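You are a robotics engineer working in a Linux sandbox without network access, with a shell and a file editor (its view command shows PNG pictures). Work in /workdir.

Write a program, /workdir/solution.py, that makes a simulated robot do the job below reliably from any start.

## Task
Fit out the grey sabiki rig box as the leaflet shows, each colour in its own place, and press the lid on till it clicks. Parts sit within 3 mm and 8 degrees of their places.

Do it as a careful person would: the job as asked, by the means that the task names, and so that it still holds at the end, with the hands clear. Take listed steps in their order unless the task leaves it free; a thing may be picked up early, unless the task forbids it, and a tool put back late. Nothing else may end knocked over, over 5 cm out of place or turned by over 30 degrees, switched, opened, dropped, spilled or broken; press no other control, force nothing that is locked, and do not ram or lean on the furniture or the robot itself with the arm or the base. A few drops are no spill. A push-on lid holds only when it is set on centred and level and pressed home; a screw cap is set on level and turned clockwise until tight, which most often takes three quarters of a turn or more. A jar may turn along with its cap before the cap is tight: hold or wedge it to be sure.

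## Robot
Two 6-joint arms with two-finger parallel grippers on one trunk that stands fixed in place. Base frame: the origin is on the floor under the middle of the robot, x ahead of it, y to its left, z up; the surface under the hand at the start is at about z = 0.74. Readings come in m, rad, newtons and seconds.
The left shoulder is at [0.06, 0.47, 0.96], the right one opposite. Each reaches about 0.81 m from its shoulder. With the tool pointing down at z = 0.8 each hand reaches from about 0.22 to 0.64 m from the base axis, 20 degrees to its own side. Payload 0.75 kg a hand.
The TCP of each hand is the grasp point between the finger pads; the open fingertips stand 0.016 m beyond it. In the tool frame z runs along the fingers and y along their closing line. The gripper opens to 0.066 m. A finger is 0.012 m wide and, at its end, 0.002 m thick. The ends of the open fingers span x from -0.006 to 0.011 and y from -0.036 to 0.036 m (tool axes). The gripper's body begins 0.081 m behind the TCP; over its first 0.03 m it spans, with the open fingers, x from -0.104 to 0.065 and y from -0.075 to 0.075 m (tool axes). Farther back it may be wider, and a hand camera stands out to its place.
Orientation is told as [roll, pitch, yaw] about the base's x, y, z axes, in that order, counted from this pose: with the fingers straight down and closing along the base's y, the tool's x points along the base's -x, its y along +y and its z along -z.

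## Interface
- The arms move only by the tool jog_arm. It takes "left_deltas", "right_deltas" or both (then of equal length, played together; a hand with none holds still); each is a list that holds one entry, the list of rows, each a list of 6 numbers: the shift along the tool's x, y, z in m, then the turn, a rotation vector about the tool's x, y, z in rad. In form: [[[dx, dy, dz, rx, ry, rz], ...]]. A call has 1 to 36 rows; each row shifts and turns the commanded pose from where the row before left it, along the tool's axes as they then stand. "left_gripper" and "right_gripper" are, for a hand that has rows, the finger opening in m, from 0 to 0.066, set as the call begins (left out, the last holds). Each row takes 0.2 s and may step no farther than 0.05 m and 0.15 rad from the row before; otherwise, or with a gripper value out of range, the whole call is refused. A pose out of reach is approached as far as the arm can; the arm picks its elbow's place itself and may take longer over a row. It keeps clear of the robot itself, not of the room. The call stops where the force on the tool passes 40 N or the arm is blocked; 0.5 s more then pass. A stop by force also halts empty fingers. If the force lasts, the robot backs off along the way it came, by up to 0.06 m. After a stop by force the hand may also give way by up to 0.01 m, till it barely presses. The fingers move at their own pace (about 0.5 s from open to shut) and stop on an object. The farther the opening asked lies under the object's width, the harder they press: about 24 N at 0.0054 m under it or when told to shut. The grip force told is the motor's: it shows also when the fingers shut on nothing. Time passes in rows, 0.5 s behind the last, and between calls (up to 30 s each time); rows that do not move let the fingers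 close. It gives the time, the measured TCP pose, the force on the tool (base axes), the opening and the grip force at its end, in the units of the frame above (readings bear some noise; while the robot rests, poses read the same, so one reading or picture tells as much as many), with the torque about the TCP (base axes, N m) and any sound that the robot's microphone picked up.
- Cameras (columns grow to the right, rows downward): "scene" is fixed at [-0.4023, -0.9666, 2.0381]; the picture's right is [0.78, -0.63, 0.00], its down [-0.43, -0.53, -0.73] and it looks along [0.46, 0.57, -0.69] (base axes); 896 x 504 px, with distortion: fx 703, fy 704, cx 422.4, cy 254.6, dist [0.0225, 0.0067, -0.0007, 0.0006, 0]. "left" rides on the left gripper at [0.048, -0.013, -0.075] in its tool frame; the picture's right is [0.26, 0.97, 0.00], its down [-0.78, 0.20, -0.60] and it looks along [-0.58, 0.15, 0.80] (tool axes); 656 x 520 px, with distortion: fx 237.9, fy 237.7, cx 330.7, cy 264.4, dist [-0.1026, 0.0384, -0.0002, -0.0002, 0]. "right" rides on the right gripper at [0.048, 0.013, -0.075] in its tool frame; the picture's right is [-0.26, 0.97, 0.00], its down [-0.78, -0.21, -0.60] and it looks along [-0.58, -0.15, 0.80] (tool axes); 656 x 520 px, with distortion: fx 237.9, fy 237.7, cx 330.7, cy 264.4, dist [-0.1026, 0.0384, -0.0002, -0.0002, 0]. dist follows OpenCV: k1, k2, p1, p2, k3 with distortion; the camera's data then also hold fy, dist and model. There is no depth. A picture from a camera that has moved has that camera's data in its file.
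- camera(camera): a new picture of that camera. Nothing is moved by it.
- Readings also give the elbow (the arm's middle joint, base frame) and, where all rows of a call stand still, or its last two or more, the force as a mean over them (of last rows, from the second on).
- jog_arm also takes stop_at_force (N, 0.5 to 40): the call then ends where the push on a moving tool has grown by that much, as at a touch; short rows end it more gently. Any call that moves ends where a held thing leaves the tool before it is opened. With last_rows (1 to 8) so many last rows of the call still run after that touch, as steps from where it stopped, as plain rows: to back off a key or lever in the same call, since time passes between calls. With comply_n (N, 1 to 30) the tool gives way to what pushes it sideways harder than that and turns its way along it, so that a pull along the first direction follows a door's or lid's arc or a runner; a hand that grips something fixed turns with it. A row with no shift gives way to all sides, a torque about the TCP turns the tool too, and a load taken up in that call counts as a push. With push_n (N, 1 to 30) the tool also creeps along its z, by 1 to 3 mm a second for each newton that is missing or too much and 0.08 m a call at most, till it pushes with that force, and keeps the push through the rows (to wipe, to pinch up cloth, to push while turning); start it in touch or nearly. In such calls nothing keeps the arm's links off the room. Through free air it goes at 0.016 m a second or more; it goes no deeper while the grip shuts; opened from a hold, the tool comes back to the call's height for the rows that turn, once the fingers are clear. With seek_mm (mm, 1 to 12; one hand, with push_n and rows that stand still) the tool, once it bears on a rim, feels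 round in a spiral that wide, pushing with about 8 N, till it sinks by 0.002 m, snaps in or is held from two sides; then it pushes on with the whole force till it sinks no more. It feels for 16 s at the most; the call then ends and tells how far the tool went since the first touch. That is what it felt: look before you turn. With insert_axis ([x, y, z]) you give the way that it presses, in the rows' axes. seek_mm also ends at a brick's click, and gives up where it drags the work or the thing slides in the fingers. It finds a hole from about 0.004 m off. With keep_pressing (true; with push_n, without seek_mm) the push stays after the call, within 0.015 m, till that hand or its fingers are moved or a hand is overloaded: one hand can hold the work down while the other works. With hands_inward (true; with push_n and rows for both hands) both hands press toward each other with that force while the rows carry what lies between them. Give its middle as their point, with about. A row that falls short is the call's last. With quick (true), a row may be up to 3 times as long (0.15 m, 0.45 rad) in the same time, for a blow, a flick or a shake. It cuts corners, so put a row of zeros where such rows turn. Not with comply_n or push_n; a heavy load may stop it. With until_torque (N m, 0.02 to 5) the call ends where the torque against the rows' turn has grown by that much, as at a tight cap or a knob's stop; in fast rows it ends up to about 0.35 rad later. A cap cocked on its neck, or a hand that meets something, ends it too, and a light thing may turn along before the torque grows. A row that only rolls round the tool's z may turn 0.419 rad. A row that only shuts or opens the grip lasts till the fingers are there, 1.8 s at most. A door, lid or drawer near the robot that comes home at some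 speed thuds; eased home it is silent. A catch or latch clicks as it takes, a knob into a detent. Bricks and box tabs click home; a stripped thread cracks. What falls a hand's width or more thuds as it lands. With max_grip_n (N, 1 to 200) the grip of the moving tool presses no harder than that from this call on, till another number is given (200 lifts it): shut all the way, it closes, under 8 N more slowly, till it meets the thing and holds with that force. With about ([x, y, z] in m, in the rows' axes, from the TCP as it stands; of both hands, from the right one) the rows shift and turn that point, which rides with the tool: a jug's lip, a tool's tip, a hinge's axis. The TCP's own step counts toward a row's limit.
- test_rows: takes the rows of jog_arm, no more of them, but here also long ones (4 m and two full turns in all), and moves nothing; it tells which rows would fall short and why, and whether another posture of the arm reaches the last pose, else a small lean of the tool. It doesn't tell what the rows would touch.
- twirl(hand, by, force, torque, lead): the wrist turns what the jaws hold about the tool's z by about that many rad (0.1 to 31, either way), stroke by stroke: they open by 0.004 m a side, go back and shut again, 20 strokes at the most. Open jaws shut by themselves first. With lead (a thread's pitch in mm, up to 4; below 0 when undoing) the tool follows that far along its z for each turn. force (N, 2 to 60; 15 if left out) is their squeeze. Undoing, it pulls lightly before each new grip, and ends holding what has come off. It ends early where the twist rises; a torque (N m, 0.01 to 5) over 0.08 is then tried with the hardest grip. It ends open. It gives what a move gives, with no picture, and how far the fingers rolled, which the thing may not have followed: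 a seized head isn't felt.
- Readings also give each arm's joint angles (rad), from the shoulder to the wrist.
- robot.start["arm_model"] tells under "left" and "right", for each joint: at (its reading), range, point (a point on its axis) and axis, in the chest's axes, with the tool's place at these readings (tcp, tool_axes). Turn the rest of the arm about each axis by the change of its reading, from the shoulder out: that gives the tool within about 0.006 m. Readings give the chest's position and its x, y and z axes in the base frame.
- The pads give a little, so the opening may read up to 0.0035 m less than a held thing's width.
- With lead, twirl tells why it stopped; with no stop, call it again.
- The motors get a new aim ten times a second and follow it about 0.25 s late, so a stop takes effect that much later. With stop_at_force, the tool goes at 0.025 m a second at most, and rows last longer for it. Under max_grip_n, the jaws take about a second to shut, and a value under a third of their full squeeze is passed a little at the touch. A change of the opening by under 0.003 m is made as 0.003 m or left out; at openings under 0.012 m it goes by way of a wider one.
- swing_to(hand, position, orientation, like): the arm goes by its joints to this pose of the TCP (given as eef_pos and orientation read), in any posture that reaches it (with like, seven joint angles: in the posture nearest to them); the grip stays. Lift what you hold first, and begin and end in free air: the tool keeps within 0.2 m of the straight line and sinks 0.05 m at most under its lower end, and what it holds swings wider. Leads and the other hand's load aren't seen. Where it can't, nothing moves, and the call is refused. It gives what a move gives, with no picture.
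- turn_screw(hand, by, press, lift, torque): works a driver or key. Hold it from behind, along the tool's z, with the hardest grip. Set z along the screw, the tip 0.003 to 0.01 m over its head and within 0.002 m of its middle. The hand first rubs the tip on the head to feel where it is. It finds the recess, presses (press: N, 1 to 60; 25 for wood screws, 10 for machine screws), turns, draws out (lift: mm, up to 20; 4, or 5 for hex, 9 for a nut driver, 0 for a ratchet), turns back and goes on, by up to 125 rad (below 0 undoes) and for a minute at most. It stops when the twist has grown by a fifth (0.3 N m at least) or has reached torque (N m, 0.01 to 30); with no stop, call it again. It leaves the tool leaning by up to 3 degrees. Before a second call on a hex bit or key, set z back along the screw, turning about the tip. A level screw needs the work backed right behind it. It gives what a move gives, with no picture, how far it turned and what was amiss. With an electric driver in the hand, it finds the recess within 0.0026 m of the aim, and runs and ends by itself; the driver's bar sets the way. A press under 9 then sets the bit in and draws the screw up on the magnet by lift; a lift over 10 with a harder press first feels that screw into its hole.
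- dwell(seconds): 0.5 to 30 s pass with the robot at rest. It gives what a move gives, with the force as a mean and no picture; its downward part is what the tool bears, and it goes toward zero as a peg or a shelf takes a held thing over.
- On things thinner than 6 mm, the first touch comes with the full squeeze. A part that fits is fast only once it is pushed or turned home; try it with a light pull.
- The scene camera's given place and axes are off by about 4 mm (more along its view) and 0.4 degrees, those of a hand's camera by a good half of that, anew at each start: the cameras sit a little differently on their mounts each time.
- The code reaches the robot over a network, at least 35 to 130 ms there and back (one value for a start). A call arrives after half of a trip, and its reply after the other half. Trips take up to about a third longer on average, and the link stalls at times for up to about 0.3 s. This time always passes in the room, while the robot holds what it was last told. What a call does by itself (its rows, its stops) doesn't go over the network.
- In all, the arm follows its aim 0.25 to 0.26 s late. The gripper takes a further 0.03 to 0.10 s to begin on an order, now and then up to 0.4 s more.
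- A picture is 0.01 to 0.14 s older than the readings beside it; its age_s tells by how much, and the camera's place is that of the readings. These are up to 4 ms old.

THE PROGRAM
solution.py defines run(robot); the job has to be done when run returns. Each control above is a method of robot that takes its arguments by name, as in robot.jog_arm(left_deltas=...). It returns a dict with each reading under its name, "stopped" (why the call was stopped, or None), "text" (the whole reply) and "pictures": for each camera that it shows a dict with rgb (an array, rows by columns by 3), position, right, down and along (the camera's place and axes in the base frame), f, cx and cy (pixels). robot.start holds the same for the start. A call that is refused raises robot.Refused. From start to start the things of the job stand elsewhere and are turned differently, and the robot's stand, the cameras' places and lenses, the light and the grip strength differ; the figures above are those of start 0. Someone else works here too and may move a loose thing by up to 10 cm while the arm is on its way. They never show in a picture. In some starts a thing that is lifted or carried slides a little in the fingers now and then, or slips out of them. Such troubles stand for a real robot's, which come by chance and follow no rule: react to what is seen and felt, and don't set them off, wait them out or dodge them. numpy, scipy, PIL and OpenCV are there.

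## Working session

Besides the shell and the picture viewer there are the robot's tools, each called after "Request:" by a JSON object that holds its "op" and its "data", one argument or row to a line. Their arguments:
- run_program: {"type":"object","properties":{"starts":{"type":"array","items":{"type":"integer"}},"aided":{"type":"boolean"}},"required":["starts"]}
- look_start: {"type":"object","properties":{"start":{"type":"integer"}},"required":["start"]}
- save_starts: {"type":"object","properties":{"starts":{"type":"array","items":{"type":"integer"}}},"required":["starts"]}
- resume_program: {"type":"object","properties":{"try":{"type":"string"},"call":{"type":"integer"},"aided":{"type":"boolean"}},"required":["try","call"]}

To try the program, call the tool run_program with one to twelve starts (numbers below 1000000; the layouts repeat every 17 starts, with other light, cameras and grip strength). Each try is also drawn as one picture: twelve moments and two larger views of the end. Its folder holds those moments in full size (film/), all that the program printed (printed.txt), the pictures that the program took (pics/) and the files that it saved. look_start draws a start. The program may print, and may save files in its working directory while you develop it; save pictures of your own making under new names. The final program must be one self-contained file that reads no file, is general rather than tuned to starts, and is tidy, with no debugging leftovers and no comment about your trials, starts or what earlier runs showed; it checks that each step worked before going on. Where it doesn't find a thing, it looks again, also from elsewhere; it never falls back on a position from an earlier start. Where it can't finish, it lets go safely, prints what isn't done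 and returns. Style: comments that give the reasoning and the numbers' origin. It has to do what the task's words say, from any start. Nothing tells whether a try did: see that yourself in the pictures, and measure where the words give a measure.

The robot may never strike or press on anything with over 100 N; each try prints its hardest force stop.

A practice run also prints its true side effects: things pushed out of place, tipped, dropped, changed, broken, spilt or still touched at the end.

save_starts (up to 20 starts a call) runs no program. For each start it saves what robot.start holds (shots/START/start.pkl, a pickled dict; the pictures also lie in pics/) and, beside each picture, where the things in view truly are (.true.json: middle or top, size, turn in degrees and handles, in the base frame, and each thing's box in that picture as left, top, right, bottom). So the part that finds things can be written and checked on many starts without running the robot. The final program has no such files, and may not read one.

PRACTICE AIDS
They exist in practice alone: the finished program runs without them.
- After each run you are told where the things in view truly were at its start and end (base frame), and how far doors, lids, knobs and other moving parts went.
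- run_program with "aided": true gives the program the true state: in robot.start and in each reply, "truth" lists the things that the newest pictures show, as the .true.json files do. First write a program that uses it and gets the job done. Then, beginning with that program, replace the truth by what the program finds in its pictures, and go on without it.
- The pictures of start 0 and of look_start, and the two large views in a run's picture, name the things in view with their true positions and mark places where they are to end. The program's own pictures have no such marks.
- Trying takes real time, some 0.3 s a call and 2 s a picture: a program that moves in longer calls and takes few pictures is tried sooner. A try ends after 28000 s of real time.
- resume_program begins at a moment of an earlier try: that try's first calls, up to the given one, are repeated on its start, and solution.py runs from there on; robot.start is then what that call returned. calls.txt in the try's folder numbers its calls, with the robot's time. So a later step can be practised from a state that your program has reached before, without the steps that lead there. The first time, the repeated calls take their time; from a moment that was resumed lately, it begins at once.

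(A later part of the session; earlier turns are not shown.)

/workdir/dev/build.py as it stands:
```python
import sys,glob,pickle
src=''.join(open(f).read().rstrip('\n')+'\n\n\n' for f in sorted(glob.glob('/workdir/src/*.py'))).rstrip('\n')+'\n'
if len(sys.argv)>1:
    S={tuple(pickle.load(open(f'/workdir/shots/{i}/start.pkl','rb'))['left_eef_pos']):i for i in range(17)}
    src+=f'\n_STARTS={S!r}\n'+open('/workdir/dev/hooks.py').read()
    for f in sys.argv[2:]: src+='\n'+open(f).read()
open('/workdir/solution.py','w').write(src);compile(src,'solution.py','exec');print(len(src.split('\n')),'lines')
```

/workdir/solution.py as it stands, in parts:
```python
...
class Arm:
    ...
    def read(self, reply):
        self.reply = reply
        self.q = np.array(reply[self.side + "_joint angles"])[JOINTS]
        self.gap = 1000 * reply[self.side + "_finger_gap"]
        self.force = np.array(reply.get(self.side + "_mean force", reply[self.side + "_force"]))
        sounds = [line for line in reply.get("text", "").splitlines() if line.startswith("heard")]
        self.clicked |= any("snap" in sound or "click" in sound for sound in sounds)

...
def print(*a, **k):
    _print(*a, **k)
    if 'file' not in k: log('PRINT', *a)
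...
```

```bash
cd /workdir && python3 dev/build.py && awk 'length>130{print FILENAME": "FNR": "length}' solution.py; python3 -m pyflakes solution.py 2>&1 | head; python3 - <<'E'
import ast,re,collections
src=open('solution.py').read()
t=ast.parse(src)
names=collections.Counter(re.findall(r'[A-Za-z_][A-Za-z_0-9]*',src))
for n in ast.walk(t):
    if isinstance(n,(ast.FunctionDef,ast.ClassDef)) and names[n.name]<2: print('unused def',n.name)
    if isinstance(n,ast.Assign):
        for x in n.targets:
            for y in ast.walk(x):
                nm=getattr(y,'id',None) or getattr(y,'attr',None)
                if nm and names[nm]<2: print('unused var',nm,n.lineno)
print(len(src.splitlines()))
E
grep -nE "open\(|imwrite|pickle|truth|start [0-9]|trial run|earlier run|debug|TODO" solution.py | head; head -40 solution.py
```

```text
2413 lines
python3.13: No module named pyflakes
unused def __len__
unused var isinf 1268
unused var allclose 1374
2412
"""Fits out the sabiki rig box as its leaflet shows, and presses the lid on.

The arms' readings are degrees off, so every picture of a hand's camera is placed by the edges of the board and the
box in it, and each arm's calibration learns from that. Each part is then found, taken, seen in the fingers, set
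into its place and seen to sit there, in the leaflet's order. A step that fails is looked into and tried anew.
"""
import copy
import functools
import itertools

import cv2
import numpy as np
from scipy.optimize import linear_sum_assignment
from scipy.spatial.transform import Rotation

# ------------------------------------------------------------------ poses
# Lengths are millimetres and poses are 4 x 4 matrices throughout.

X, Y, Z = np.eye(3)
DEG = np.pi / 180


def unit(v):
    v = np.asarray(v, float)
    return v / np.maximum(np.linalg.norm(v, axis=-1, keepdims=True), 1e-12)


def rotation(vector):
    angle = np.linalg.norm(vector)
    if angle < 1e-12:
        return np.eye(3)
    x, y, z = np.asarray(vector) / angle
    k = np.array([[0, -z, y], [z, 0, -x], [-y, x, 0]])
    return np.eye(3) + np.sin(angle) * k + (1 - np.cos(angle)) * k @ k


def rotvec(matrix):
    return Rotation.from_matrix(matrix[:3, :3]).as_rotvec()
```

```bash
cd /workdir && python3 dev/build.py dev && (time python3 dev/fake.py 5) 2>&1 | tail -8; grep -c Traceback tmp/fake/log.txt; python3 dev/build.py; md5sum solution.py
```

```text
2547 lines
Not done: the lid's click

real	0m56.451s
user	0m54.633s
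sys	0m3.472s
0
2413 lines
9c4ad83f499d1042e610b21f023059bb  solution.py
```

Request:
{"op": "run_program", "data": {
  "starts": [248,249,250,251,252,253,254,255,256,257,258,259],
  "aided": false
}}

```text
start 248: the program ran to its end; ended at 765 s after 342 calls; force stops 0; side effects: none; picture: runs/035_start248/film.png
truly, at the start (base frame, m): sinker rack middle [0.322, 0.134, 0.773], turned 46.0 degrees; thinnest pencil sinker middle [0.325, 0.29, 0.783], turned -90.0 degrees; thin pencil sinker middle [0.325, 0.37, 0.783], turned -90.0 degrees; thick pencil sinker middle [0.325, 0.25, 0.783], turned -90.0 degrees; thickest pencil sinker middle [0.325, 0.33, 0.783], turned -90.0 degrees; long divider middle [0.56, -0.19, 0.774], turned -90.0 degrees; short divider middle [0.34, 0.04, 0.775], turned -90.0 degrees; short divider middle [0.34, -0.005, 0.775], turned -90.0 degrees; green bead tube middle [0.602, -0.208, 0.763], turned 2.0 degrees; pink bead tube middle [0.395, 0.009, 0.781], turned 103.0 degrees; snap carton middle [0.343, -0.116, 0.782], turned 159.0 degrees; red rig winder middle [0.465, 0.279, 0.784], turned 0.0 degrees; orange rig winder middle [0.465, 0.381, 0.784], turned 0.0 degrees; yellow rig winder middle [0.465, 0.211, 0.784], turned 0.0 degrees; green rig winder middle [0.465, 0.347, 0.784], turned 0.0 degrees; teal rig winder middle [0.465, 0.415, 0.784], turned 0.0 degrees
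truly, at the end (base frame, m): sinker rack middle [0.448, 0.119, 0.777], turned -90.0 degrees; thinnest pencil sinker middle [0.448, 0.153, 0.792], turned -91.0 degrees; thin pencil sinker middle [0.448, 0.131, 0.792], turned -91.0 degrees; thick pencil sinker middle [0.448, 0.109, 0.792], turned -90.0 degrees; thickest pencil sinker middle [0.447, 0.087, 0.792], turned -90.0 degrees; long divider middle [0.468, 0.061, 0.778], turned -90.0 degrees; short divider middle [0.448, 0.066, 0.779], turned -90.0 degrees; short divider middle [0.447, -0.011, 0.779], turned -90.0 degrees; green bead tube middle [0.448, 0.045, 0.785], turned -11.0 degrees; pink bead tube middle [0.448, 0.012, 0.785], turned 104.0 degrees; snap carton middle [0.447, -0.029, 0.786], turned 90.0 degrees; red rig winder middle [0.498, 0.15, 0.789], turned -179.0 degrees; orange rig winder middle [0.498, 0.121, 0.789], turned -180.0 degrees; yellow rig winder middle [0.499, 0.091, 0.789], turned -180.0 degrees; green rig winder middle [0.498, 0.061, 0.789], turned -180.0 degrees; teal rig winder middle [0.499, 0.03, 0.789], turned -180.0 degrees
The box is fitted out and shut.

start 249: the program ran to its end; ended at 709 s after 311 calls; force stops 0; side effects: none; picture: runs/035_start249/film.png
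truly, at the start (base frame, m): sinker rack middle [0.319, 0.053, 0.773], turned 6.0 degrees; thinnest pencil sinker middle [0.325, 0.24, 0.783], turned -90.0 degrees; thin pencil sinker middle [0.325, 0.32, 0.783], turned -90.0 degrees; thick pencil sinker middle [0.325, 0.2, 0.783], turned -90.0 degrees; thickest pencil sinker middle [0.325, 0.28, 0.783], turned -90.0 degrees; long divider middle [0.56, -0.24, 0.774], turned -90.0 degrees; short divider middle [0.34, -0.01, 0.775], turned -90.0 degrees; short divider middle [0.34, -0.055, 0.775], turned -90.0 degrees; green bead tube middle [0.335, -0.19, 0.781], turned -90.0 degrees; pink bead tube middle [0.352, -0.087, 0.781], turned -23.0 degrees; snap carton middle [0.352, -0.253, 0.782], turned -58.0 degrees; red rig winder middle [0.465, 0.229, 0.784], turned 0.0 degrees; orange rig winder middle [0.465, 0.331, 0.784], turned 0.0 degrees; yellow rig winder middle [0.465, 0.161, 0.784], turned 0.0 degrees; green rig winder middle [0.465, 0.297, 0.784], turned 0.0 degrees; teal rig winder middle [0.465, 0.365, 0.784], turned 0.0 degrees
truly, at the end (base frame, m): sinker rack middle [0.448, 0.069, 0.777], turned -90.0 degrees; thinnest pencil sinker middle [0.447, 0.104, 0.792], turned -91.0 degrees; thin pencil sinker middle [0.447, 0.082, 0.792], turned -93.0 degrees; thick pencil sinker middle [0.448, 0.059, 0.792], turned -90.0 degrees; thickest pencil sinker middle [0.447, 0.038, 0.792], turned -89.0 degrees; long divider middle [0.468, 0.011, 0.778], turned -90.0 degrees; short divider middle [0.448, 0.017, 0.779], turned -90.0 degrees; short divider middle [0.448, -0.06, 0.779], turned -90.0 degrees; green bead tube middle [0.448, -0.005, 0.785], turned 105.0 degrees; pink bead tube middle [0.448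, -0.038, 0.785], turned -8.0 degrees; snap carton middle [0.448, -0.078, 0.786], turned -90.0 degrees; red rig winder middle [0.498, 0.101, 0.789], turned -2.0 degrees; orange rig winder middle [0.498, 0.072, 0.789], turned -2.0 degrees; yellow rig winder middle [0.498, 0.041, 0.789], turned -1.0 degrees; green rig winder middle [0.5, 0.011, 0.789], turned -1.0 degrees; teal rig winder middle [0.501, -0.019, 0.789], turned 0.0 degrees
The box is fitted out and shut.

start 250: the program ran to its end; ended at 865 s after 377 calls; force stops 0; side effects: none; picture: runs/035_start250/film.png
truly, at the start (base frame, m): sinker rack middle [0.381, 0.059, 0.773], turned -68.0 degrees; thinnest pencil sinker middle [0.325, 0.24, 0.783], turned -90.0 degrees; thin pencil sinker middle [0.325, 0.32, 0.783], turned -90.0 degrees; thick pencil sinker middle [0.325, 0.2, 0.783], turned -90.0 degrees; thickest pencil sinker middle [0.325, 0.28, 0.783], turned -90.0 degrees; long divider middle [0.56, -0.24, 0.774], turned -90.0 degrees; short divider middle [0.34, -0.01, 0.775], turned -90.0 degrees; short divider middle [0.34, -0.055, 0.775], turned -90.0 degrees; green bead tube middle [0.353, -0.224, 0.781], turned 72.0 degrees; pink bead tube middle [0.372, -0.124, 0.781], turned -136.0 degrees; snap carton middle [0.567, -0.047, 0.782], turned -13.0 degrees; red rig winder middle [0.465, 0.229, 0.784], turned 0.0 degrees; orange rig winder middle [0.465, 0.331, 0.784], turned 0.0 degrees; yellow rig winder middle [0.465, 0.161, 0.784], turned 0.0 degrees; green rig winder middle [0.465, 0.297, 0.784], turned 0.0 degrees; teal rig winder middle [0.465, 0.365, 0.784], turned 0.0 degrees
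truly, at the end (base frame, m): sinker rack middle [0.448, 0.069, 0.777], turned -90.0 degrees; thinnest pencil sinker middle [0.448, 0.103, 0.792], turned -96.0 degrees; thin pencil sinker middle [0.447, 0.082, 0.792], turned -91.0 degrees; thick pencil sinker middle [0.447, 0.06, 0.792], turned -89.0 degrees; thickest pencil sinker middle [0.447, 0.038, 0.792], turned -90.0 degrees; long divider middle [0.469, 0.011, 0.778], turned -90.0 degrees; short divider middle [0.448, 0.017, 0.779], turned -90.0 degrees; short divider middle [0.448, -0.06, 0.779], turned -90.0 degrees; green bead tube middle [0.448, -0.005, 0.785], turned 89.0 degrees; pink bead tube middle [0.448, -0.038, 0.785], turned -123.0 degrees; snap carton middle [0.449, -0.079, 0.786], turned 91.0 degrees; red rig winder middle [0.497, 0.101, 0.789], turned -1.0 degrees; orange rig winder middle [0.499, 0.071, 0.789], turned -1.0 degrees; yellow rig winder middle [0.498, 0.041, 0.789], turned 0.0 degrees; green rig winder middle [0.5, 0.011, 0.789], turned 180.0 degrees; teal rig winder middle [0.498, -0.019, 0.789], turned 0.0 degrees
snap carton: it slipped out of the fingers
The box is fitted out and shut.

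start 251: the program ran to its end; ended at 813 s after 339 calls; force stops 0; side effects: none; picture: runs/035_start251/film.png
truly, at the start (base frame, m): sinker rack middle [0.34, 0.085, 0.773], turned -90.0 degrees; thinnest pencil sinker middle [0.325, 0.24, 0.783], turned -90.0 degrees; thin pencil sinker middle [0.325, 0.32, 0.783], turned -90.0 degrees; thick pencil sinker middle [0.325, 0.2, 0.783], turned -90.0 degrees; thickest pencil sinker middle [0.325, 0.28, 0.783], turned -90.0 degrees; long divider middle [0.56, -0.24, 0.774], turned -90.0 degrees; short divider middle [0.34, -0.01, 0.775], turned -90.0 degrees; short divider middle [0.34, -0.055, 0.775], turned -90.0 degrees; green bead tube middle [0.364, -0.159, 0.781], turned 25.0 degrees; pink bead tube middle [0.388, 0.063, 0.781], turned -6.0 degrees; snap carton middle [0.365, -0.268, 0.782], turned 59.0 degrees; red rig winder middle [0.465, 0.229, 0.784], turned 0.0 degrees; orange rig winder middle [0.465, 0.331, 0.784], turned 0.0 degrees; yellow rig winder middle [0.465, 0.161, 0.784], turned 0.0 degrees; green rig winder middle [0.465, 0.297, 0.784], turned 0.0 degrees; teal rig winder middle [0.465, 0.365, 0.784], turned 0.0 degrees
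truly, at the end (base frame, m): sinker rack middle [0.448, 0.068, 0.777], turned -90.0 degrees; thinnest pencil sinker middle [0.448, 0.102, 0.792], turned -91.0 degrees; thin pencil sinker middle [0.448, 0.08, 0.792], turned -91.0 degrees; thick pencil sinker middle [0.448, 0.058, 0.792], turned -92.0 degrees; thickest pencil sinker middle [0.448, 0.036, 0.792], turned -100.0 degrees; long divider middle [0.468, 0.01, 0.778], turned -90.0 degrees; short divider middle [0.448, 0.015, 0.779], turned -90.0 degrees; short divider middle [0.448, -0.061, 0.779], turned -90.0 degrees; green bead tube middle [0.448, -0.006, 0.785], turned -108.0 degrees; pink bead tube middle [0.448, -0.039, 0.785], turned -21.0 degrees; snap carton middle [0.449, -0.08, 0.786], turned 90.0 degrees; red rig winder middle [0.496, 0.101, 0.788], turned -179.0 degrees; orange rig winder middle [0.496, 0.071, 0.788], turned -1.0 degrees; yellow rig winder middle [0.499, 0.04, 0.789], turned -180.0 degrees; green rig winder middle [0.498, 0.01, 0.789], turned -180.0 degrees; teal rig winder middle [0.5, -0.02, 0.789], turned 1.0 degrees
The box is fitted out and shut.

start 252: the program ran to its end; ended at 789 s after 333 calls; force stops 0; side effects: none; picture: runs/035_start252/film.png
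truly, at the start (base frame, m): sinker rack middle [0.34, 0.085, 0.773], turned -90.0 degrees; thinnest pencil sinker middle [0.325, 0.24, 0.783], turned -90.0 degrees; thin pencil sinker middle [0.325, 0.32, 0.783], turned -90.0 degrees; thick pencil sinker middle [0.325, 0.2, 0.783], turned -90.0 degrees; thickest pencil sinker middle [0.325, 0.28, 0.783], turned -90.0 degrees; long divider middle [0.56, -0.24, 0.774], turned -90.0 degrees; short divider middle [0.34, -0.01, 0.775], turned -90.0 degrees; short divider middle [0.34, -0.055, 0.775], turned -90.0 degrees; green bead tube middle [0.335, -0.133, 0.781], turned 31.0 degrees; pink bead tube middle [0.384, 0.087, 0.781], turned 61.0 degrees; snap carton middle [0.341, -0.087, 0.782], turned 94.0 degrees; red rig winder middle [0.465, 0.229, 0.784], turned 0.0 degrees; orange rig winder middle [0.465, 0.331, 0.784], turned 0.0 degrees; yellow rig winder middle [0.465, 0.161, 0.784], turned 0.0 degrees; green rig winder middle [0.465, 0.297, 0.784], turned 0.0 degrees; teal rig winder middle [0.465, 0.365, 0.784], turned 0.0 degrees
truly, at the end (base frame, m): sinker rack middle [0.448, 0.068, 0.777], turned -90.0 degrees; thinnest pencil sinker middle [0.448, 0.103, 0.792], turned -91.0 degrees; thin pencil sinker middle [0.448, 0.08, 0.792], turned -93.0 degrees; thick pencil sinker middle [0.447, 0.059, 0.792], turned -91.0 degrees; thickest pencil sinker middle [0.447, 0.037, 0.792], turned -92.0 degrees; long divider middle [0.469, 0.01, 0.778], turned -90.0 degrees; short divider middle [0.448, 0.015, 0.779], turned -90.0 degrees; short divider middle [0.448, -0.061, 0.779], turned -90.0 degrees; green bead tube middle [0.448, -0.005, 0.785], turned -136.0 degrees; pink bead tube middle [0.448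, -0.039, 0.785], turned 136.0 degrees; snap carton middle [0.447, -0.08, 0.786], turned 90.0 degrees; red rig winder middle [0.499, 0.1, 0.789], turned -180.0 degrees; orange rig winder middle [0.497, 0.07, 0.789], turned -176.0 degrees; yellow rig winder middle [0.499, 0.04, 0.789], turned -180.0 degrees; green rig winder middle [0.497, 0.01, 0.789], turned -180.0 degrees; teal rig winder middle [0.499, -0.02, 0.789], turned -1.0 degrees
The box is fitted out and shut.

start 253: the program ran to its end; ended at 723 s after 306 calls; force stops 0; side effects: none; picture: runs/035_start253/film.png
truly, at the start (base frame, m): sinker rack middle [0.39, 0.135, 0.773], turned -90.0 degrees; thinnest pencil sinker middle [0.375, 0.29, 0.783], turned -90.0 degrees; thin pencil sinker middle [0.375, 0.37, 0.783], turned -90.0 degrees; thick pencil sinker middle [0.375, 0.25, 0.783], turned -90.0 degrees; thickest pencil sinker middle [0.375, 0.33, 0.783], turned -90.0 degrees; long divider middle [0.61, -0.19, 0.774], turned -90.0 degrees; short divider middle [0.39, 0.04, 0.775], turned -90.0 degrees; short divider middle [0.39, -0.005, 0.775], turned -90.0 degrees; green bead tube middle [0.419, -0.093, 0.781], turned -19.0 degrees; pink bead tube middle [0.447, 0.073, 0.781], turned 91.0 degrees; snap carton middle [0.418, -0.145, 0.782], turned -167.0 degrees; red rig winder middle [0.515, 0.279, 0.784], turned 0.0 degrees; orange rig winder middle [0.515, 0.381, 0.784], turned 0.0 degrees; yellow rig winder middle [0.515, 0.211, 0.784], turned 0.0 degrees; green rig winder middle [0.515, 0.347, 0.784], turned 0.0 degrees; teal rig winder middle [0.515, 0.415, 0.784], turned 0.0 degrees
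truly, at the end (base frame, m): sinker rack middle [0.497, 0.119, 0.777], turned -90.0 degrees; thinnest pencil sinker middle [0.497, 0.153, 0.792], turned -89.0 degrees; thin pencil sinker middle [0.498, 0.131, 0.792], turned -95.0 degrees; thick pencil sinker middle [0.497, 0.109, 0.792], turned -89.0 degrees; thickest pencil sinker middle [0.497, 0.087, 0.792], turned -90.0 degrees; long divider middle [0.518, 0.061, 0.778], turned -90.0 degrees; short divider middle [0.497, 0.066, 0.779], turned -90.0 degrees; short divider middle [0.497, -0.01, 0.779], turned -90.0 degrees; green bead tube middle [0.497, 0.045, 0.785], turned -33.0 degrees; pink bead tube middle [0.498, 0.012, 0.785], turned -178.0 degrees; snap carton middle [0.497, -0.029, 0.786], turned 90.0 degrees; red rig winder middle [0.548, 0.151, 0.789], turned -179.0 degrees; orange rig winder middle [0.547, 0.121, 0.789], turned -180.0 degrees; yellow rig winder middle [0.546, 0.091, 0.788], turned -1.0 degrees; green rig winder middle [0.547, 0.061, 0.789], turned -180.0 degrees; teal rig winder middle [0.55, 0.031, 0.788], turned 0.0 degrees
The box is fitted out and shut.

start 254: the program ran to its end; ended at 836 s after 365 calls; force stops 0; side effects: none; picture: runs/035_start254/film.png
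truly, at the start (base frame, m): sinker rack middle [0.34, 0.085, 0.773], turned -90.0 degrees; thinnest pencil sinker middle [0.325, 0.24, 0.783], turned -90.0 degrees; thin pencil sinker middle [0.325, 0.32, 0.783], turned -90.0 degrees; thick pencil sinker middle [0.325, 0.2, 0.783], turned -90.0 degrees; thickest pencil sinker middle [0.325, 0.28, 0.783], turned -90.0 degrees; long divider middle [0.56, -0.24, 0.774], turned -90.0 degrees; short divider middle [0.34, -0.01, 0.775], turned -90.0 degrees; short divider middle [0.34, -0.055, 0.775], turned -90.0 degrees; green bead tube middle [0.615, -0.144, 0.751], turned 100.0 degrees; pink bead tube middle [0.358, -0.108, 0.781], turned 129.0 degrees; snap carton middle [0.356, -0.222, 0.782], turned -123.0 degrees; red rig winder middle [0.465, 0.229, 0.784], turned 0.0 degrees; orange rig winder middle [0.465, 0.331, 0.784], turned 0.0 degrees; yellow rig winder middle [0.465, 0.161, 0.784], turned 0.0 degrees; green rig winder middle [0.465, 0.297, 0.784], turned 0.0 degrees; teal rig winder middle [0.465, 0.365, 0.784], turned 0.0 degrees
truly, at the end (base frame, m): sinker rack middle [0.449, 0.068, 0.777], turned -90.0 degrees; thinnest pencil sinker middle [0.448, 0.103, 0.792], turned -89.0 degrees; thin pencil sinker middle [0.448, 0.081, 0.792], turned -90.0 degrees; thick pencil sinker middle [0.448, 0.059, 0.792], turned -90.0 degrees; thickest pencil sinker middle [0.449, 0.037, 0.792], turned -90.0 degrees; long divider middle [0.469, 0.011, 0.778], turned -90.0 degrees; short divider middle [0.448, 0.016, 0.779], turned -90.0 degrees; short divider middle [0.448, -0.061, 0.779], turned -90.0 degrees; green bead tube middle [0.448, -0.006, 0.785], turned 108.0 degrees; pink bead tube middle [0.448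, -0.038, 0.785], turned 145.0 degrees; snap carton middle [0.449, -0.08, 0.786], turned -90.0 degrees; red rig winder middle [0.5, 0.1, 0.789], turned -180.0 degrees; orange rig winder middle [0.501, 0.07, 0.789], turned 180.0 degrees; yellow rig winder middle [0.499, 0.04, 0.789], turned -179.0 degrees; green rig winder middle [0.498, 0.01, 0.789], turned -180.0 degrees; teal rig winder middle [0.5, -0.02, 0.789], turned 0.0 degrees
green bead tube: it does not go in as it is held
The box is fitted out and shut.

start 255: the program ran to its end; ended at 883 s after 371 calls; force stops 0; side effects: none; picture: runs/035_start255/film.png
truly, at the start (base frame, m): sinker rack middle [0.323, 0.031, 0.773], turned 87.0 degrees; thinnest pencil sinker middle [0.325, 0.19, 0.783], turned -90.0 degrees; thin pencil sinker middle [0.325, 0.27, 0.783], turned -90.0 degrees; thick pencil sinker middle [0.325, 0.15, 0.783], turned -90.0 degrees; thickest pencil sinker middle [0.325, 0.23, 0.783], turned -90.0 degrees; long divider middle [0.56, -0.29, 0.774], turned -90.0 degrees; short divider middle [0.34, -0.06, 0.775], turned -90.0 degrees; short divider middle [0.34, -0.105, 0.775], turned -90.0 degrees; green bead tube middle [0.562, -0.157, 0.781], turned 79.0 degrees; pink bead tube middle [0.343, -0.268, 0.781], turned -171.0 degrees; snap carton middle [0.64, -0.294, 0.754], turned 102.0 degrees; red rig winder middle [0.465, 0.179, 0.784], turned 0.0 degrees; orange rig winder middle [0.465, 0.281, 0.784], turned 0.0 degrees; yellow rig winder middle [0.465, 0.111, 0.784], turned 0.0 degrees; green rig winder middle [0.465, 0.247, 0.784], turned 0.0 degrees; teal rig winder middle [0.465, 0.315, 0.784], turned 0.0 degrees
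truly, at the end (base frame, m): sinker rack middle [0.448, 0.019, 0.777], turned -90.0 degrees; thinnest pencil sinker middle [0.448, 0.053, 0.792], turned -86.0 degrees; thin pencil sinker middle [0.449, 0.031, 0.792], turned -88.0 degrees; thick pencil sinker middle [0.449, 0.009, 0.792], turned -81.0 degrees; thickest pencil sinker middle [0.449, -0.013, 0.792], turned -82.0 degrees; long divider middle [0.468, -0.039, 0.778], turned -90.0 degrees; short divider middle [0.448, -0.034, 0.779], turned -90.0 degrees; short divider middle [0.448, -0.11, 0.779], turned -90.0 degrees; green bead tube middle [0.448, -0.056, 0.785], turned 115.0 degrees; pink bead tube middle [0.448, -0.089, 0.785], turned -155.0 degrees; snap carton middle [0.448, -0.129, 0.786], turned 90.0 degrees; red rig winder middle [0.499, 0.051, 0.789], turned -180.0 degrees; orange rig winder middle [0.497, 0.02, 0.789], turned -180.0 degrees; yellow rig winder middle [0.498, -0.009, 0.789], turned -180.0 degrees; green rig winder middle [0.501, -0.039, 0.789], turned 0.0 degrees; teal rig winder middle [0.499, -0.069, 0.789], turned -180.0 degrees
The box is fitted out and shut.

start 256: the program ran to its end; ended at 666 s after 297 calls; force stops 0; side effects: none; picture: runs/035_start256/film.png
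truly, at the start (base frame, m): sinker rack middle [0.34, 0.135, 0.773], turned -90.0 degrees; thinnest pencil sinker middle [0.325, 0.29, 0.783], turned -90.0 degrees; thin pencil sinker middle [0.325, 0.37, 0.783], turned -90.0 degrees; thick pencil sinker middle [0.325, 0.25, 0.783], turned -90.0 degrees; thickest pencil sinker middle [0.325, 0.33, 0.783], turned -90.0 degrees; long divider middle [0.56, -0.19, 0.774], turned -90.0 degrees; short divider middle [0.34, 0.04, 0.775], turned -90.0 degrees; short divider middle [0.34, -0.005, 0.775], turned -90.0 degrees; green bead tube middle [0.318, -0.162, 0.781], turned -38.0 degrees; pink bead tube middle [0.372, -0.164, 0.781], turned -87.0 degrees; snap carton middle [0.567, -0.044, 0.782], turned -113.0 degrees; red rig winder middle [0.465, 0.279, 0.784], turned 0.0 degrees; orange rig winder middle [0.465, 0.381, 0.784], turned 0.0 degrees; yellow rig winder middle [0.465, 0.211, 0.784], turned 0.0 degrees; green rig winder middle [0.465, 0.347, 0.784], turned 0.0 degrees; teal rig winder middle [0.465, 0.415, 0.784], turned 0.0 degrees
truly, at the end (base frame, m): sinker rack middle [0.447, 0.119, 0.777], turned -90.0 degrees; thinnest pencil sinker middle [0.448, 0.153, 0.792], turned -92.0 degrees; thin pencil sinker middle [0.447, 0.131, 0.792], turned -91.0 degrees; thick pencil sinker middle [0.447, 0.109, 0.792], turned -89.0 degrees; thickest pencil sinker middle [0.447, 0.087, 0.792], turned -91.0 degrees; long divider middle [0.468, 0.061, 0.778], turned -90.0 degrees; short divider middle [0.447, 0.066, 0.779], turned -90.0 degrees; short divider middle [0.447, -0.01, 0.779], turned -90.0 degrees; green bead tube middle [0.447, 0.045, 0.785], turned 156.0 degrees; pink bead tube middle [0.447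, 0.011, 0.785], turned 155.0 degrees; snap carton middle [0.447, -0.029, 0.786], turned -90.0 degrees; red rig winder middle [0.499, 0.15, 0.789], turned 179.0 degrees; orange rig winder middle [0.496, 0.12, 0.788], turned -2.0 degrees; yellow rig winder middle [0.497, 0.09, 0.789], turned -1.0 degrees; green rig winder middle [0.5, 0.061, 0.789], turned 179.0 degrees; teal rig winder middle [0.497, 0.031, 0.789], turned -1.0 degrees
The box is fitted out and shut.

start 257: the program ran to its end; ended at 755 s after 325 calls; force stops 0; side effects: none; picture: runs/035_start257/film.png
truly, at the start (base frame, m): sinker rack middle [0.328, 0.04, 0.773], turned -24.0 degrees; thinnest pencil sinker middle [0.325, 0.24, 0.783], turned -90.0 degrees; thin pencil sinker middle [0.325, 0.32, 0.783], turned -90.0 degrees; thick pencil sinker middle [0.325, 0.2, 0.783], turned -90.0 degrees; thickest pencil sinker middle [0.325, 0.28, 0.783], turned -90.0 degrees; long divider middle [0.56, -0.24, 0.774], turned -90.0 degrees; short divider middle [0.34, -0.01, 0.775], turned -90.0 degrees; short divider middle [0.34, -0.055, 0.775], turned -90.0 degrees; green bead tube middle [0.32, -0.171, 0.781], turned 0.0 degrees; pink bead tube middle [0.573, 0.06, 0.781], turned 85.0 degrees; snap carton middle [0.368, -0.157, 0.782], turned 12.0 degrees; red rig winder middle [0.465, 0.229, 0.784], turned 0.0 degrees; orange rig winder middle [0.465, 0.331, 0.784], turned 0.0 degrees; yellow rig winder middle [0.465, 0.161, 0.784], turned 0.0 degrees; green rig winder middle [0.465, 0.297, 0.784], turned 0.0 degrees; teal rig winder middle [0.465, 0.365, 0.784], turned 0.0 degrees
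truly, at the end (base frame, m): sinker rack middle [0.448, 0.069, 0.777], turned -90.0 degrees; thinnest pencil sinker middle [0.447, 0.103, 0.792], turned -91.0 degrees; thin pencil sinker middle [0.447, 0.081, 0.792], turned -91.0 degrees; thick pencil sinker middle [0.448, 0.059, 0.792], turned -90.0 degrees; thickest pencil sinker middle [0.448, 0.037, 0.792], turned -90.0 degrees; long divider middle [0.469, 0.011, 0.778], turned -90.0 degrees; short divider middle [0.448, 0.017, 0.779], turned -90.0 degrees; short divider middle [0.448, -0.061, 0.779], turned -90.0 degrees; green bead tube middle [0.448, -0.005, 0.785], turned -151.0 degrees; pink bead tube middle [0.448, -0.039, 0.785], turned 83.0 degrees; snap carton middle [0.447, -0.079, 0.786], turned 90.0 degrees; red rig winder middle [0.497, 0.101, 0.788], turned -1.0 degrees; orange rig winder middle [0.498, 0.07, 0.789], turned -5.0 degrees; yellow rig winder middle [0.498, 0.04, 0.789], turned -1.0 degrees; green rig winder middle [0.499, 0.01, 0.789], turned -1.0 degrees; teal rig winder middle [0.499, -0.019, 0.789], turned 0.0 degrees
The box is fitted out and shut.

start 258: the program ran to its end; ended at 793 s after 340 calls; force stops 0; side effects: none; picture: runs/035_start258/film.png
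truly, at the start (base frame, m): sinker rack middle [0.318, 0.052, 0.773], turned 171.0 degrees; thinnest pencil sinker middle [0.325, 0.24, 0.783], turned -90.0 degrees; thin pencil sinker middle [0.325, 0.32, 0.783], turned -90.0 degrees; thick pencil sinker middle [0.325, 0.2, 0.783], turned -90.0 degrees; thickest pencil sinker middle [0.325, 0.28, 0.783], turned -90.0 degrees; long divider middle [0.56, -0.24, 0.774], turned -90.0 degrees; short divider middle [0.34, -0.01, 0.775], turned -90.0 degrees; short divider middle [0.34, -0.055, 0.775], turned -90.0 degrees; green bead tube middle [0.615, -0.215, 0.751], turned 71.0 degrees; pink bead tube middle [0.388, -0.086, 0.781], turned 53.0 degrees; snap carton middle [0.33, -0.114, 0.782], turned -69.0 degrees; red rig winder middle [0.465, 0.229, 0.784], turned 0.0 degrees; orange rig winder middle [0.465, 0.331, 0.784], turned 0.0 degrees; yellow rig winder middle [0.465, 0.161, 0.784], turned 0.0 degrees; green rig winder middle [0.465, 0.297, 0.784], turned 0.0 degrees; teal rig winder middle [0.465, 0.365, 0.784], turned 0.0 degrees
truly, at the end (base frame, m): sinker rack middle [0.448, 0.069, 0.777], turned -90.0 degrees; thinnest pencil sinker middle [0.448, 0.103, 0.792], turned -91.0 degrees; thin pencil sinker middle [0.448, 0.081, 0.792], turned -91.0 degrees; thick pencil sinker middle [0.448, 0.059, 0.792], turned -89.0 degrees; thickest pencil sinker middle [0.447, 0.037, 0.792], turned -90.0 degrees; long divider middle [0.468, 0.011, 0.778], turned -90.0 degrees; short divider middle [0.448, 0.017, 0.779], turned -90.0 degrees; short divider middle [0.448, -0.061, 0.779], turned -90.0 degrees; green bead tube middle [0.448, -0.006, 0.785], turned 77.0 degrees; pink bead tube middle [0.449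, -0.038, 0.785], turned 62.0 degrees; snap carton middle [0.447, -0.08, 0.786], turned -90.0 degrees; red rig winder middle [0.497, 0.101, 0.789], turned 180.0 degrees; orange rig winder middle [0.497, 0.071, 0.789], turned 180.0 degrees; yellow rig winder middle [0.5, 0.041, 0.789], turned -180.0 degrees; green rig winder middle [0.499, 0.01, 0.789], turned 180.0 degrees; teal rig winder middle [0.5, -0.02, 0.789], turned 0.0 degrees
The box is fitted out and shut.

start 259: the program ran to its end; ended at 769 s after 329 calls; force stops 0; side effects: none; picture: runs/035_start259/film.png
truly, at the start (base frame, m): sinker rack middle [0.327, 0.063, 0.773], turned -177.0 degrees; thinnest pencil sinker middle [0.325, 0.24, 0.783], turned -90.0 degrees; thin pencil sinker middle [0.325, 0.32, 0.783], turned -90.0 degrees; thick pencil sinker middle [0.325, 0.2, 0.783], turned -90.0 degrees; thickest pencil sinker middle [0.325, 0.28, 0.783], turned -90.0 degrees; long divider middle [0.56, -0.24, 0.774], turned -90.0 degrees; short divider middle [0.34, -0.01, 0.775], turned -90.0 degrees; short divider middle [0.34, -0.055, 0.775], turned -90.0 degrees; green bead tube middle [0.611, -0.258, 0.763], turned -140.0 degrees; pink bead tube middle [0.61, -0.077, 0.751], turned -72.0 degrees; snap carton middle [0.316, -0.241, 0.782], turned -24.0 degrees; red rig winder middle [0.465, 0.229, 0.784], turned 0.0 degrees; orange rig winder middle [0.465, 0.331, 0.784], turned 0.0 degrees; yellow rig winder middle [0.465, 0.161, 0.784], turned 0.0 degrees; green rig winder middle [0.465, 0.297, 0.784], turned 0.0 degrees; teal rig winder middle [0.465, 0.365, 0.784], turned 0.0 degrees
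truly, at the end (base frame, m): sinker rack middle [0.447, 0.069, 0.777], turned -90.0 degrees; thinnest pencil sinker middle [0.447, 0.103, 0.792], turned -91.0 degrees; thin pencil sinker middle [0.447, 0.081, 0.792], turned -94.0 degrees; thick pencil sinker middle [0.447, 0.059, 0.792], turned -89.0 degrees; thickest pencil sinker middle [0.447, 0.037, 0.792], turned -92.0 degrees; long divider middle [0.468, 0.011, 0.778], turned -90.0 degrees; short divider middle [0.447, 0.016, 0.779], turned -90.0 degrees; short divider middle [0.447, -0.06, 0.779], turned -90.0 degrees; green bead tube middle [0.448, -0.006, 0.785], turned -107.0 degrees; pink bead tube middle [0.448, -0.038, 0.785], turned -47.0 degrees; snap carton middle [0.448, -0.079, 0.786], turned -89.0 degrees; red rig winder middle [0.5, 0.101, 0.789], turned 180.0 degrees; orange rig winder middle [0.498, 0.071, 0.789], turned -180.0 degrees; yellow rig winder middle [0.499, 0.04, 0.789], turned -180.0 degrees; green rig winder middle [0.497, 0.011, 0.789], turned 180.0 degrees; teal rig winder middle [0.498, -0.019, 0.789], turned -1.0 degrees
The box is fitted out and shut.
```

```bash
cd /workdir && ls runs/035_start248 runs/035_start248/film && ls runs/035_start248/pics | tail -12 && tail -22 runs/035_start248/calls.txt | cut -c1-160; cat tmp/v1.py
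```

```text
runs/035_start248:
calls.txt
film
film.png
pics
printed.txt
solution.py

runs/035_start248/film:
00_0s.png
01_36s.png
02_74s.png
03_104s.png
04_138s.png
05_176s.png
06_238s.png
07_297s.png
08_375s.png
09_477s.png
10_628s.png
11_765s.png
362_left.json
362_left.png
366_right.json
366_right.png
369_right.json
369_right.png
372_right.json
372_right.png
376_right.json
376_right.png
380_left.json
380_left.png
321 713.3 s camera
322 717.5 s jog_arm
323 718.7 s jog_arm
324 718.8 s camera
325 726.8 s jog_arm
326 729.9 s jog_arm
327 730.0 s camera
328 733.7 s jog_arm
329 735.0 s jog_arm
330 737.4 s jog_arm
331 737.4 s camera
332 743.6 s jog_arm
333 748.6 s jog_arm
334 748.7 s camera
335 750.5 s jog_arm
336 751.9 s jog_arm
337 753.3 s jog_arm
338 754.7 s jog_arm
339 756.0 s jog_arm
340 757.4 s jog_arm
341 759.8 s jog_arm
342 764.8 s jog_arm
import cv2,sys,glob,numpy as np
# v1.py folder n,n,n scale x0,y0,x1,y1 cols
d=sys.argv[1];sc=float(sys.argv[3]);c=list(map(int,sys.argv[4].split(',')));cols=int(sys.argv[5]);ims=[]
for n in sys.argv[2].split(','):
    f=glob.glob(f'runs/{d}/pics/{int(n):03d}_*.png')[0];im=cv2.imread(f)[c[1]:c[3],c[0]:c[2]]
    im=(cv2.resize(im/255,None,fx=sc,fy=sc,interpolation=cv2.INTER_CUBIC).clip(0,1)**.75*255).astype(np.uint8);cv2.putText(im,n,(5,18),0,.6,(0,255,255),1);ims.append(im)
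while len(ims)%cols: ims.append(0*ims[0])
cv2.imwrite('tmp/a.png',np.vstack([np.hstack(ims[i:i+cols]) for i in range(0,len(ims),cols)]))
```

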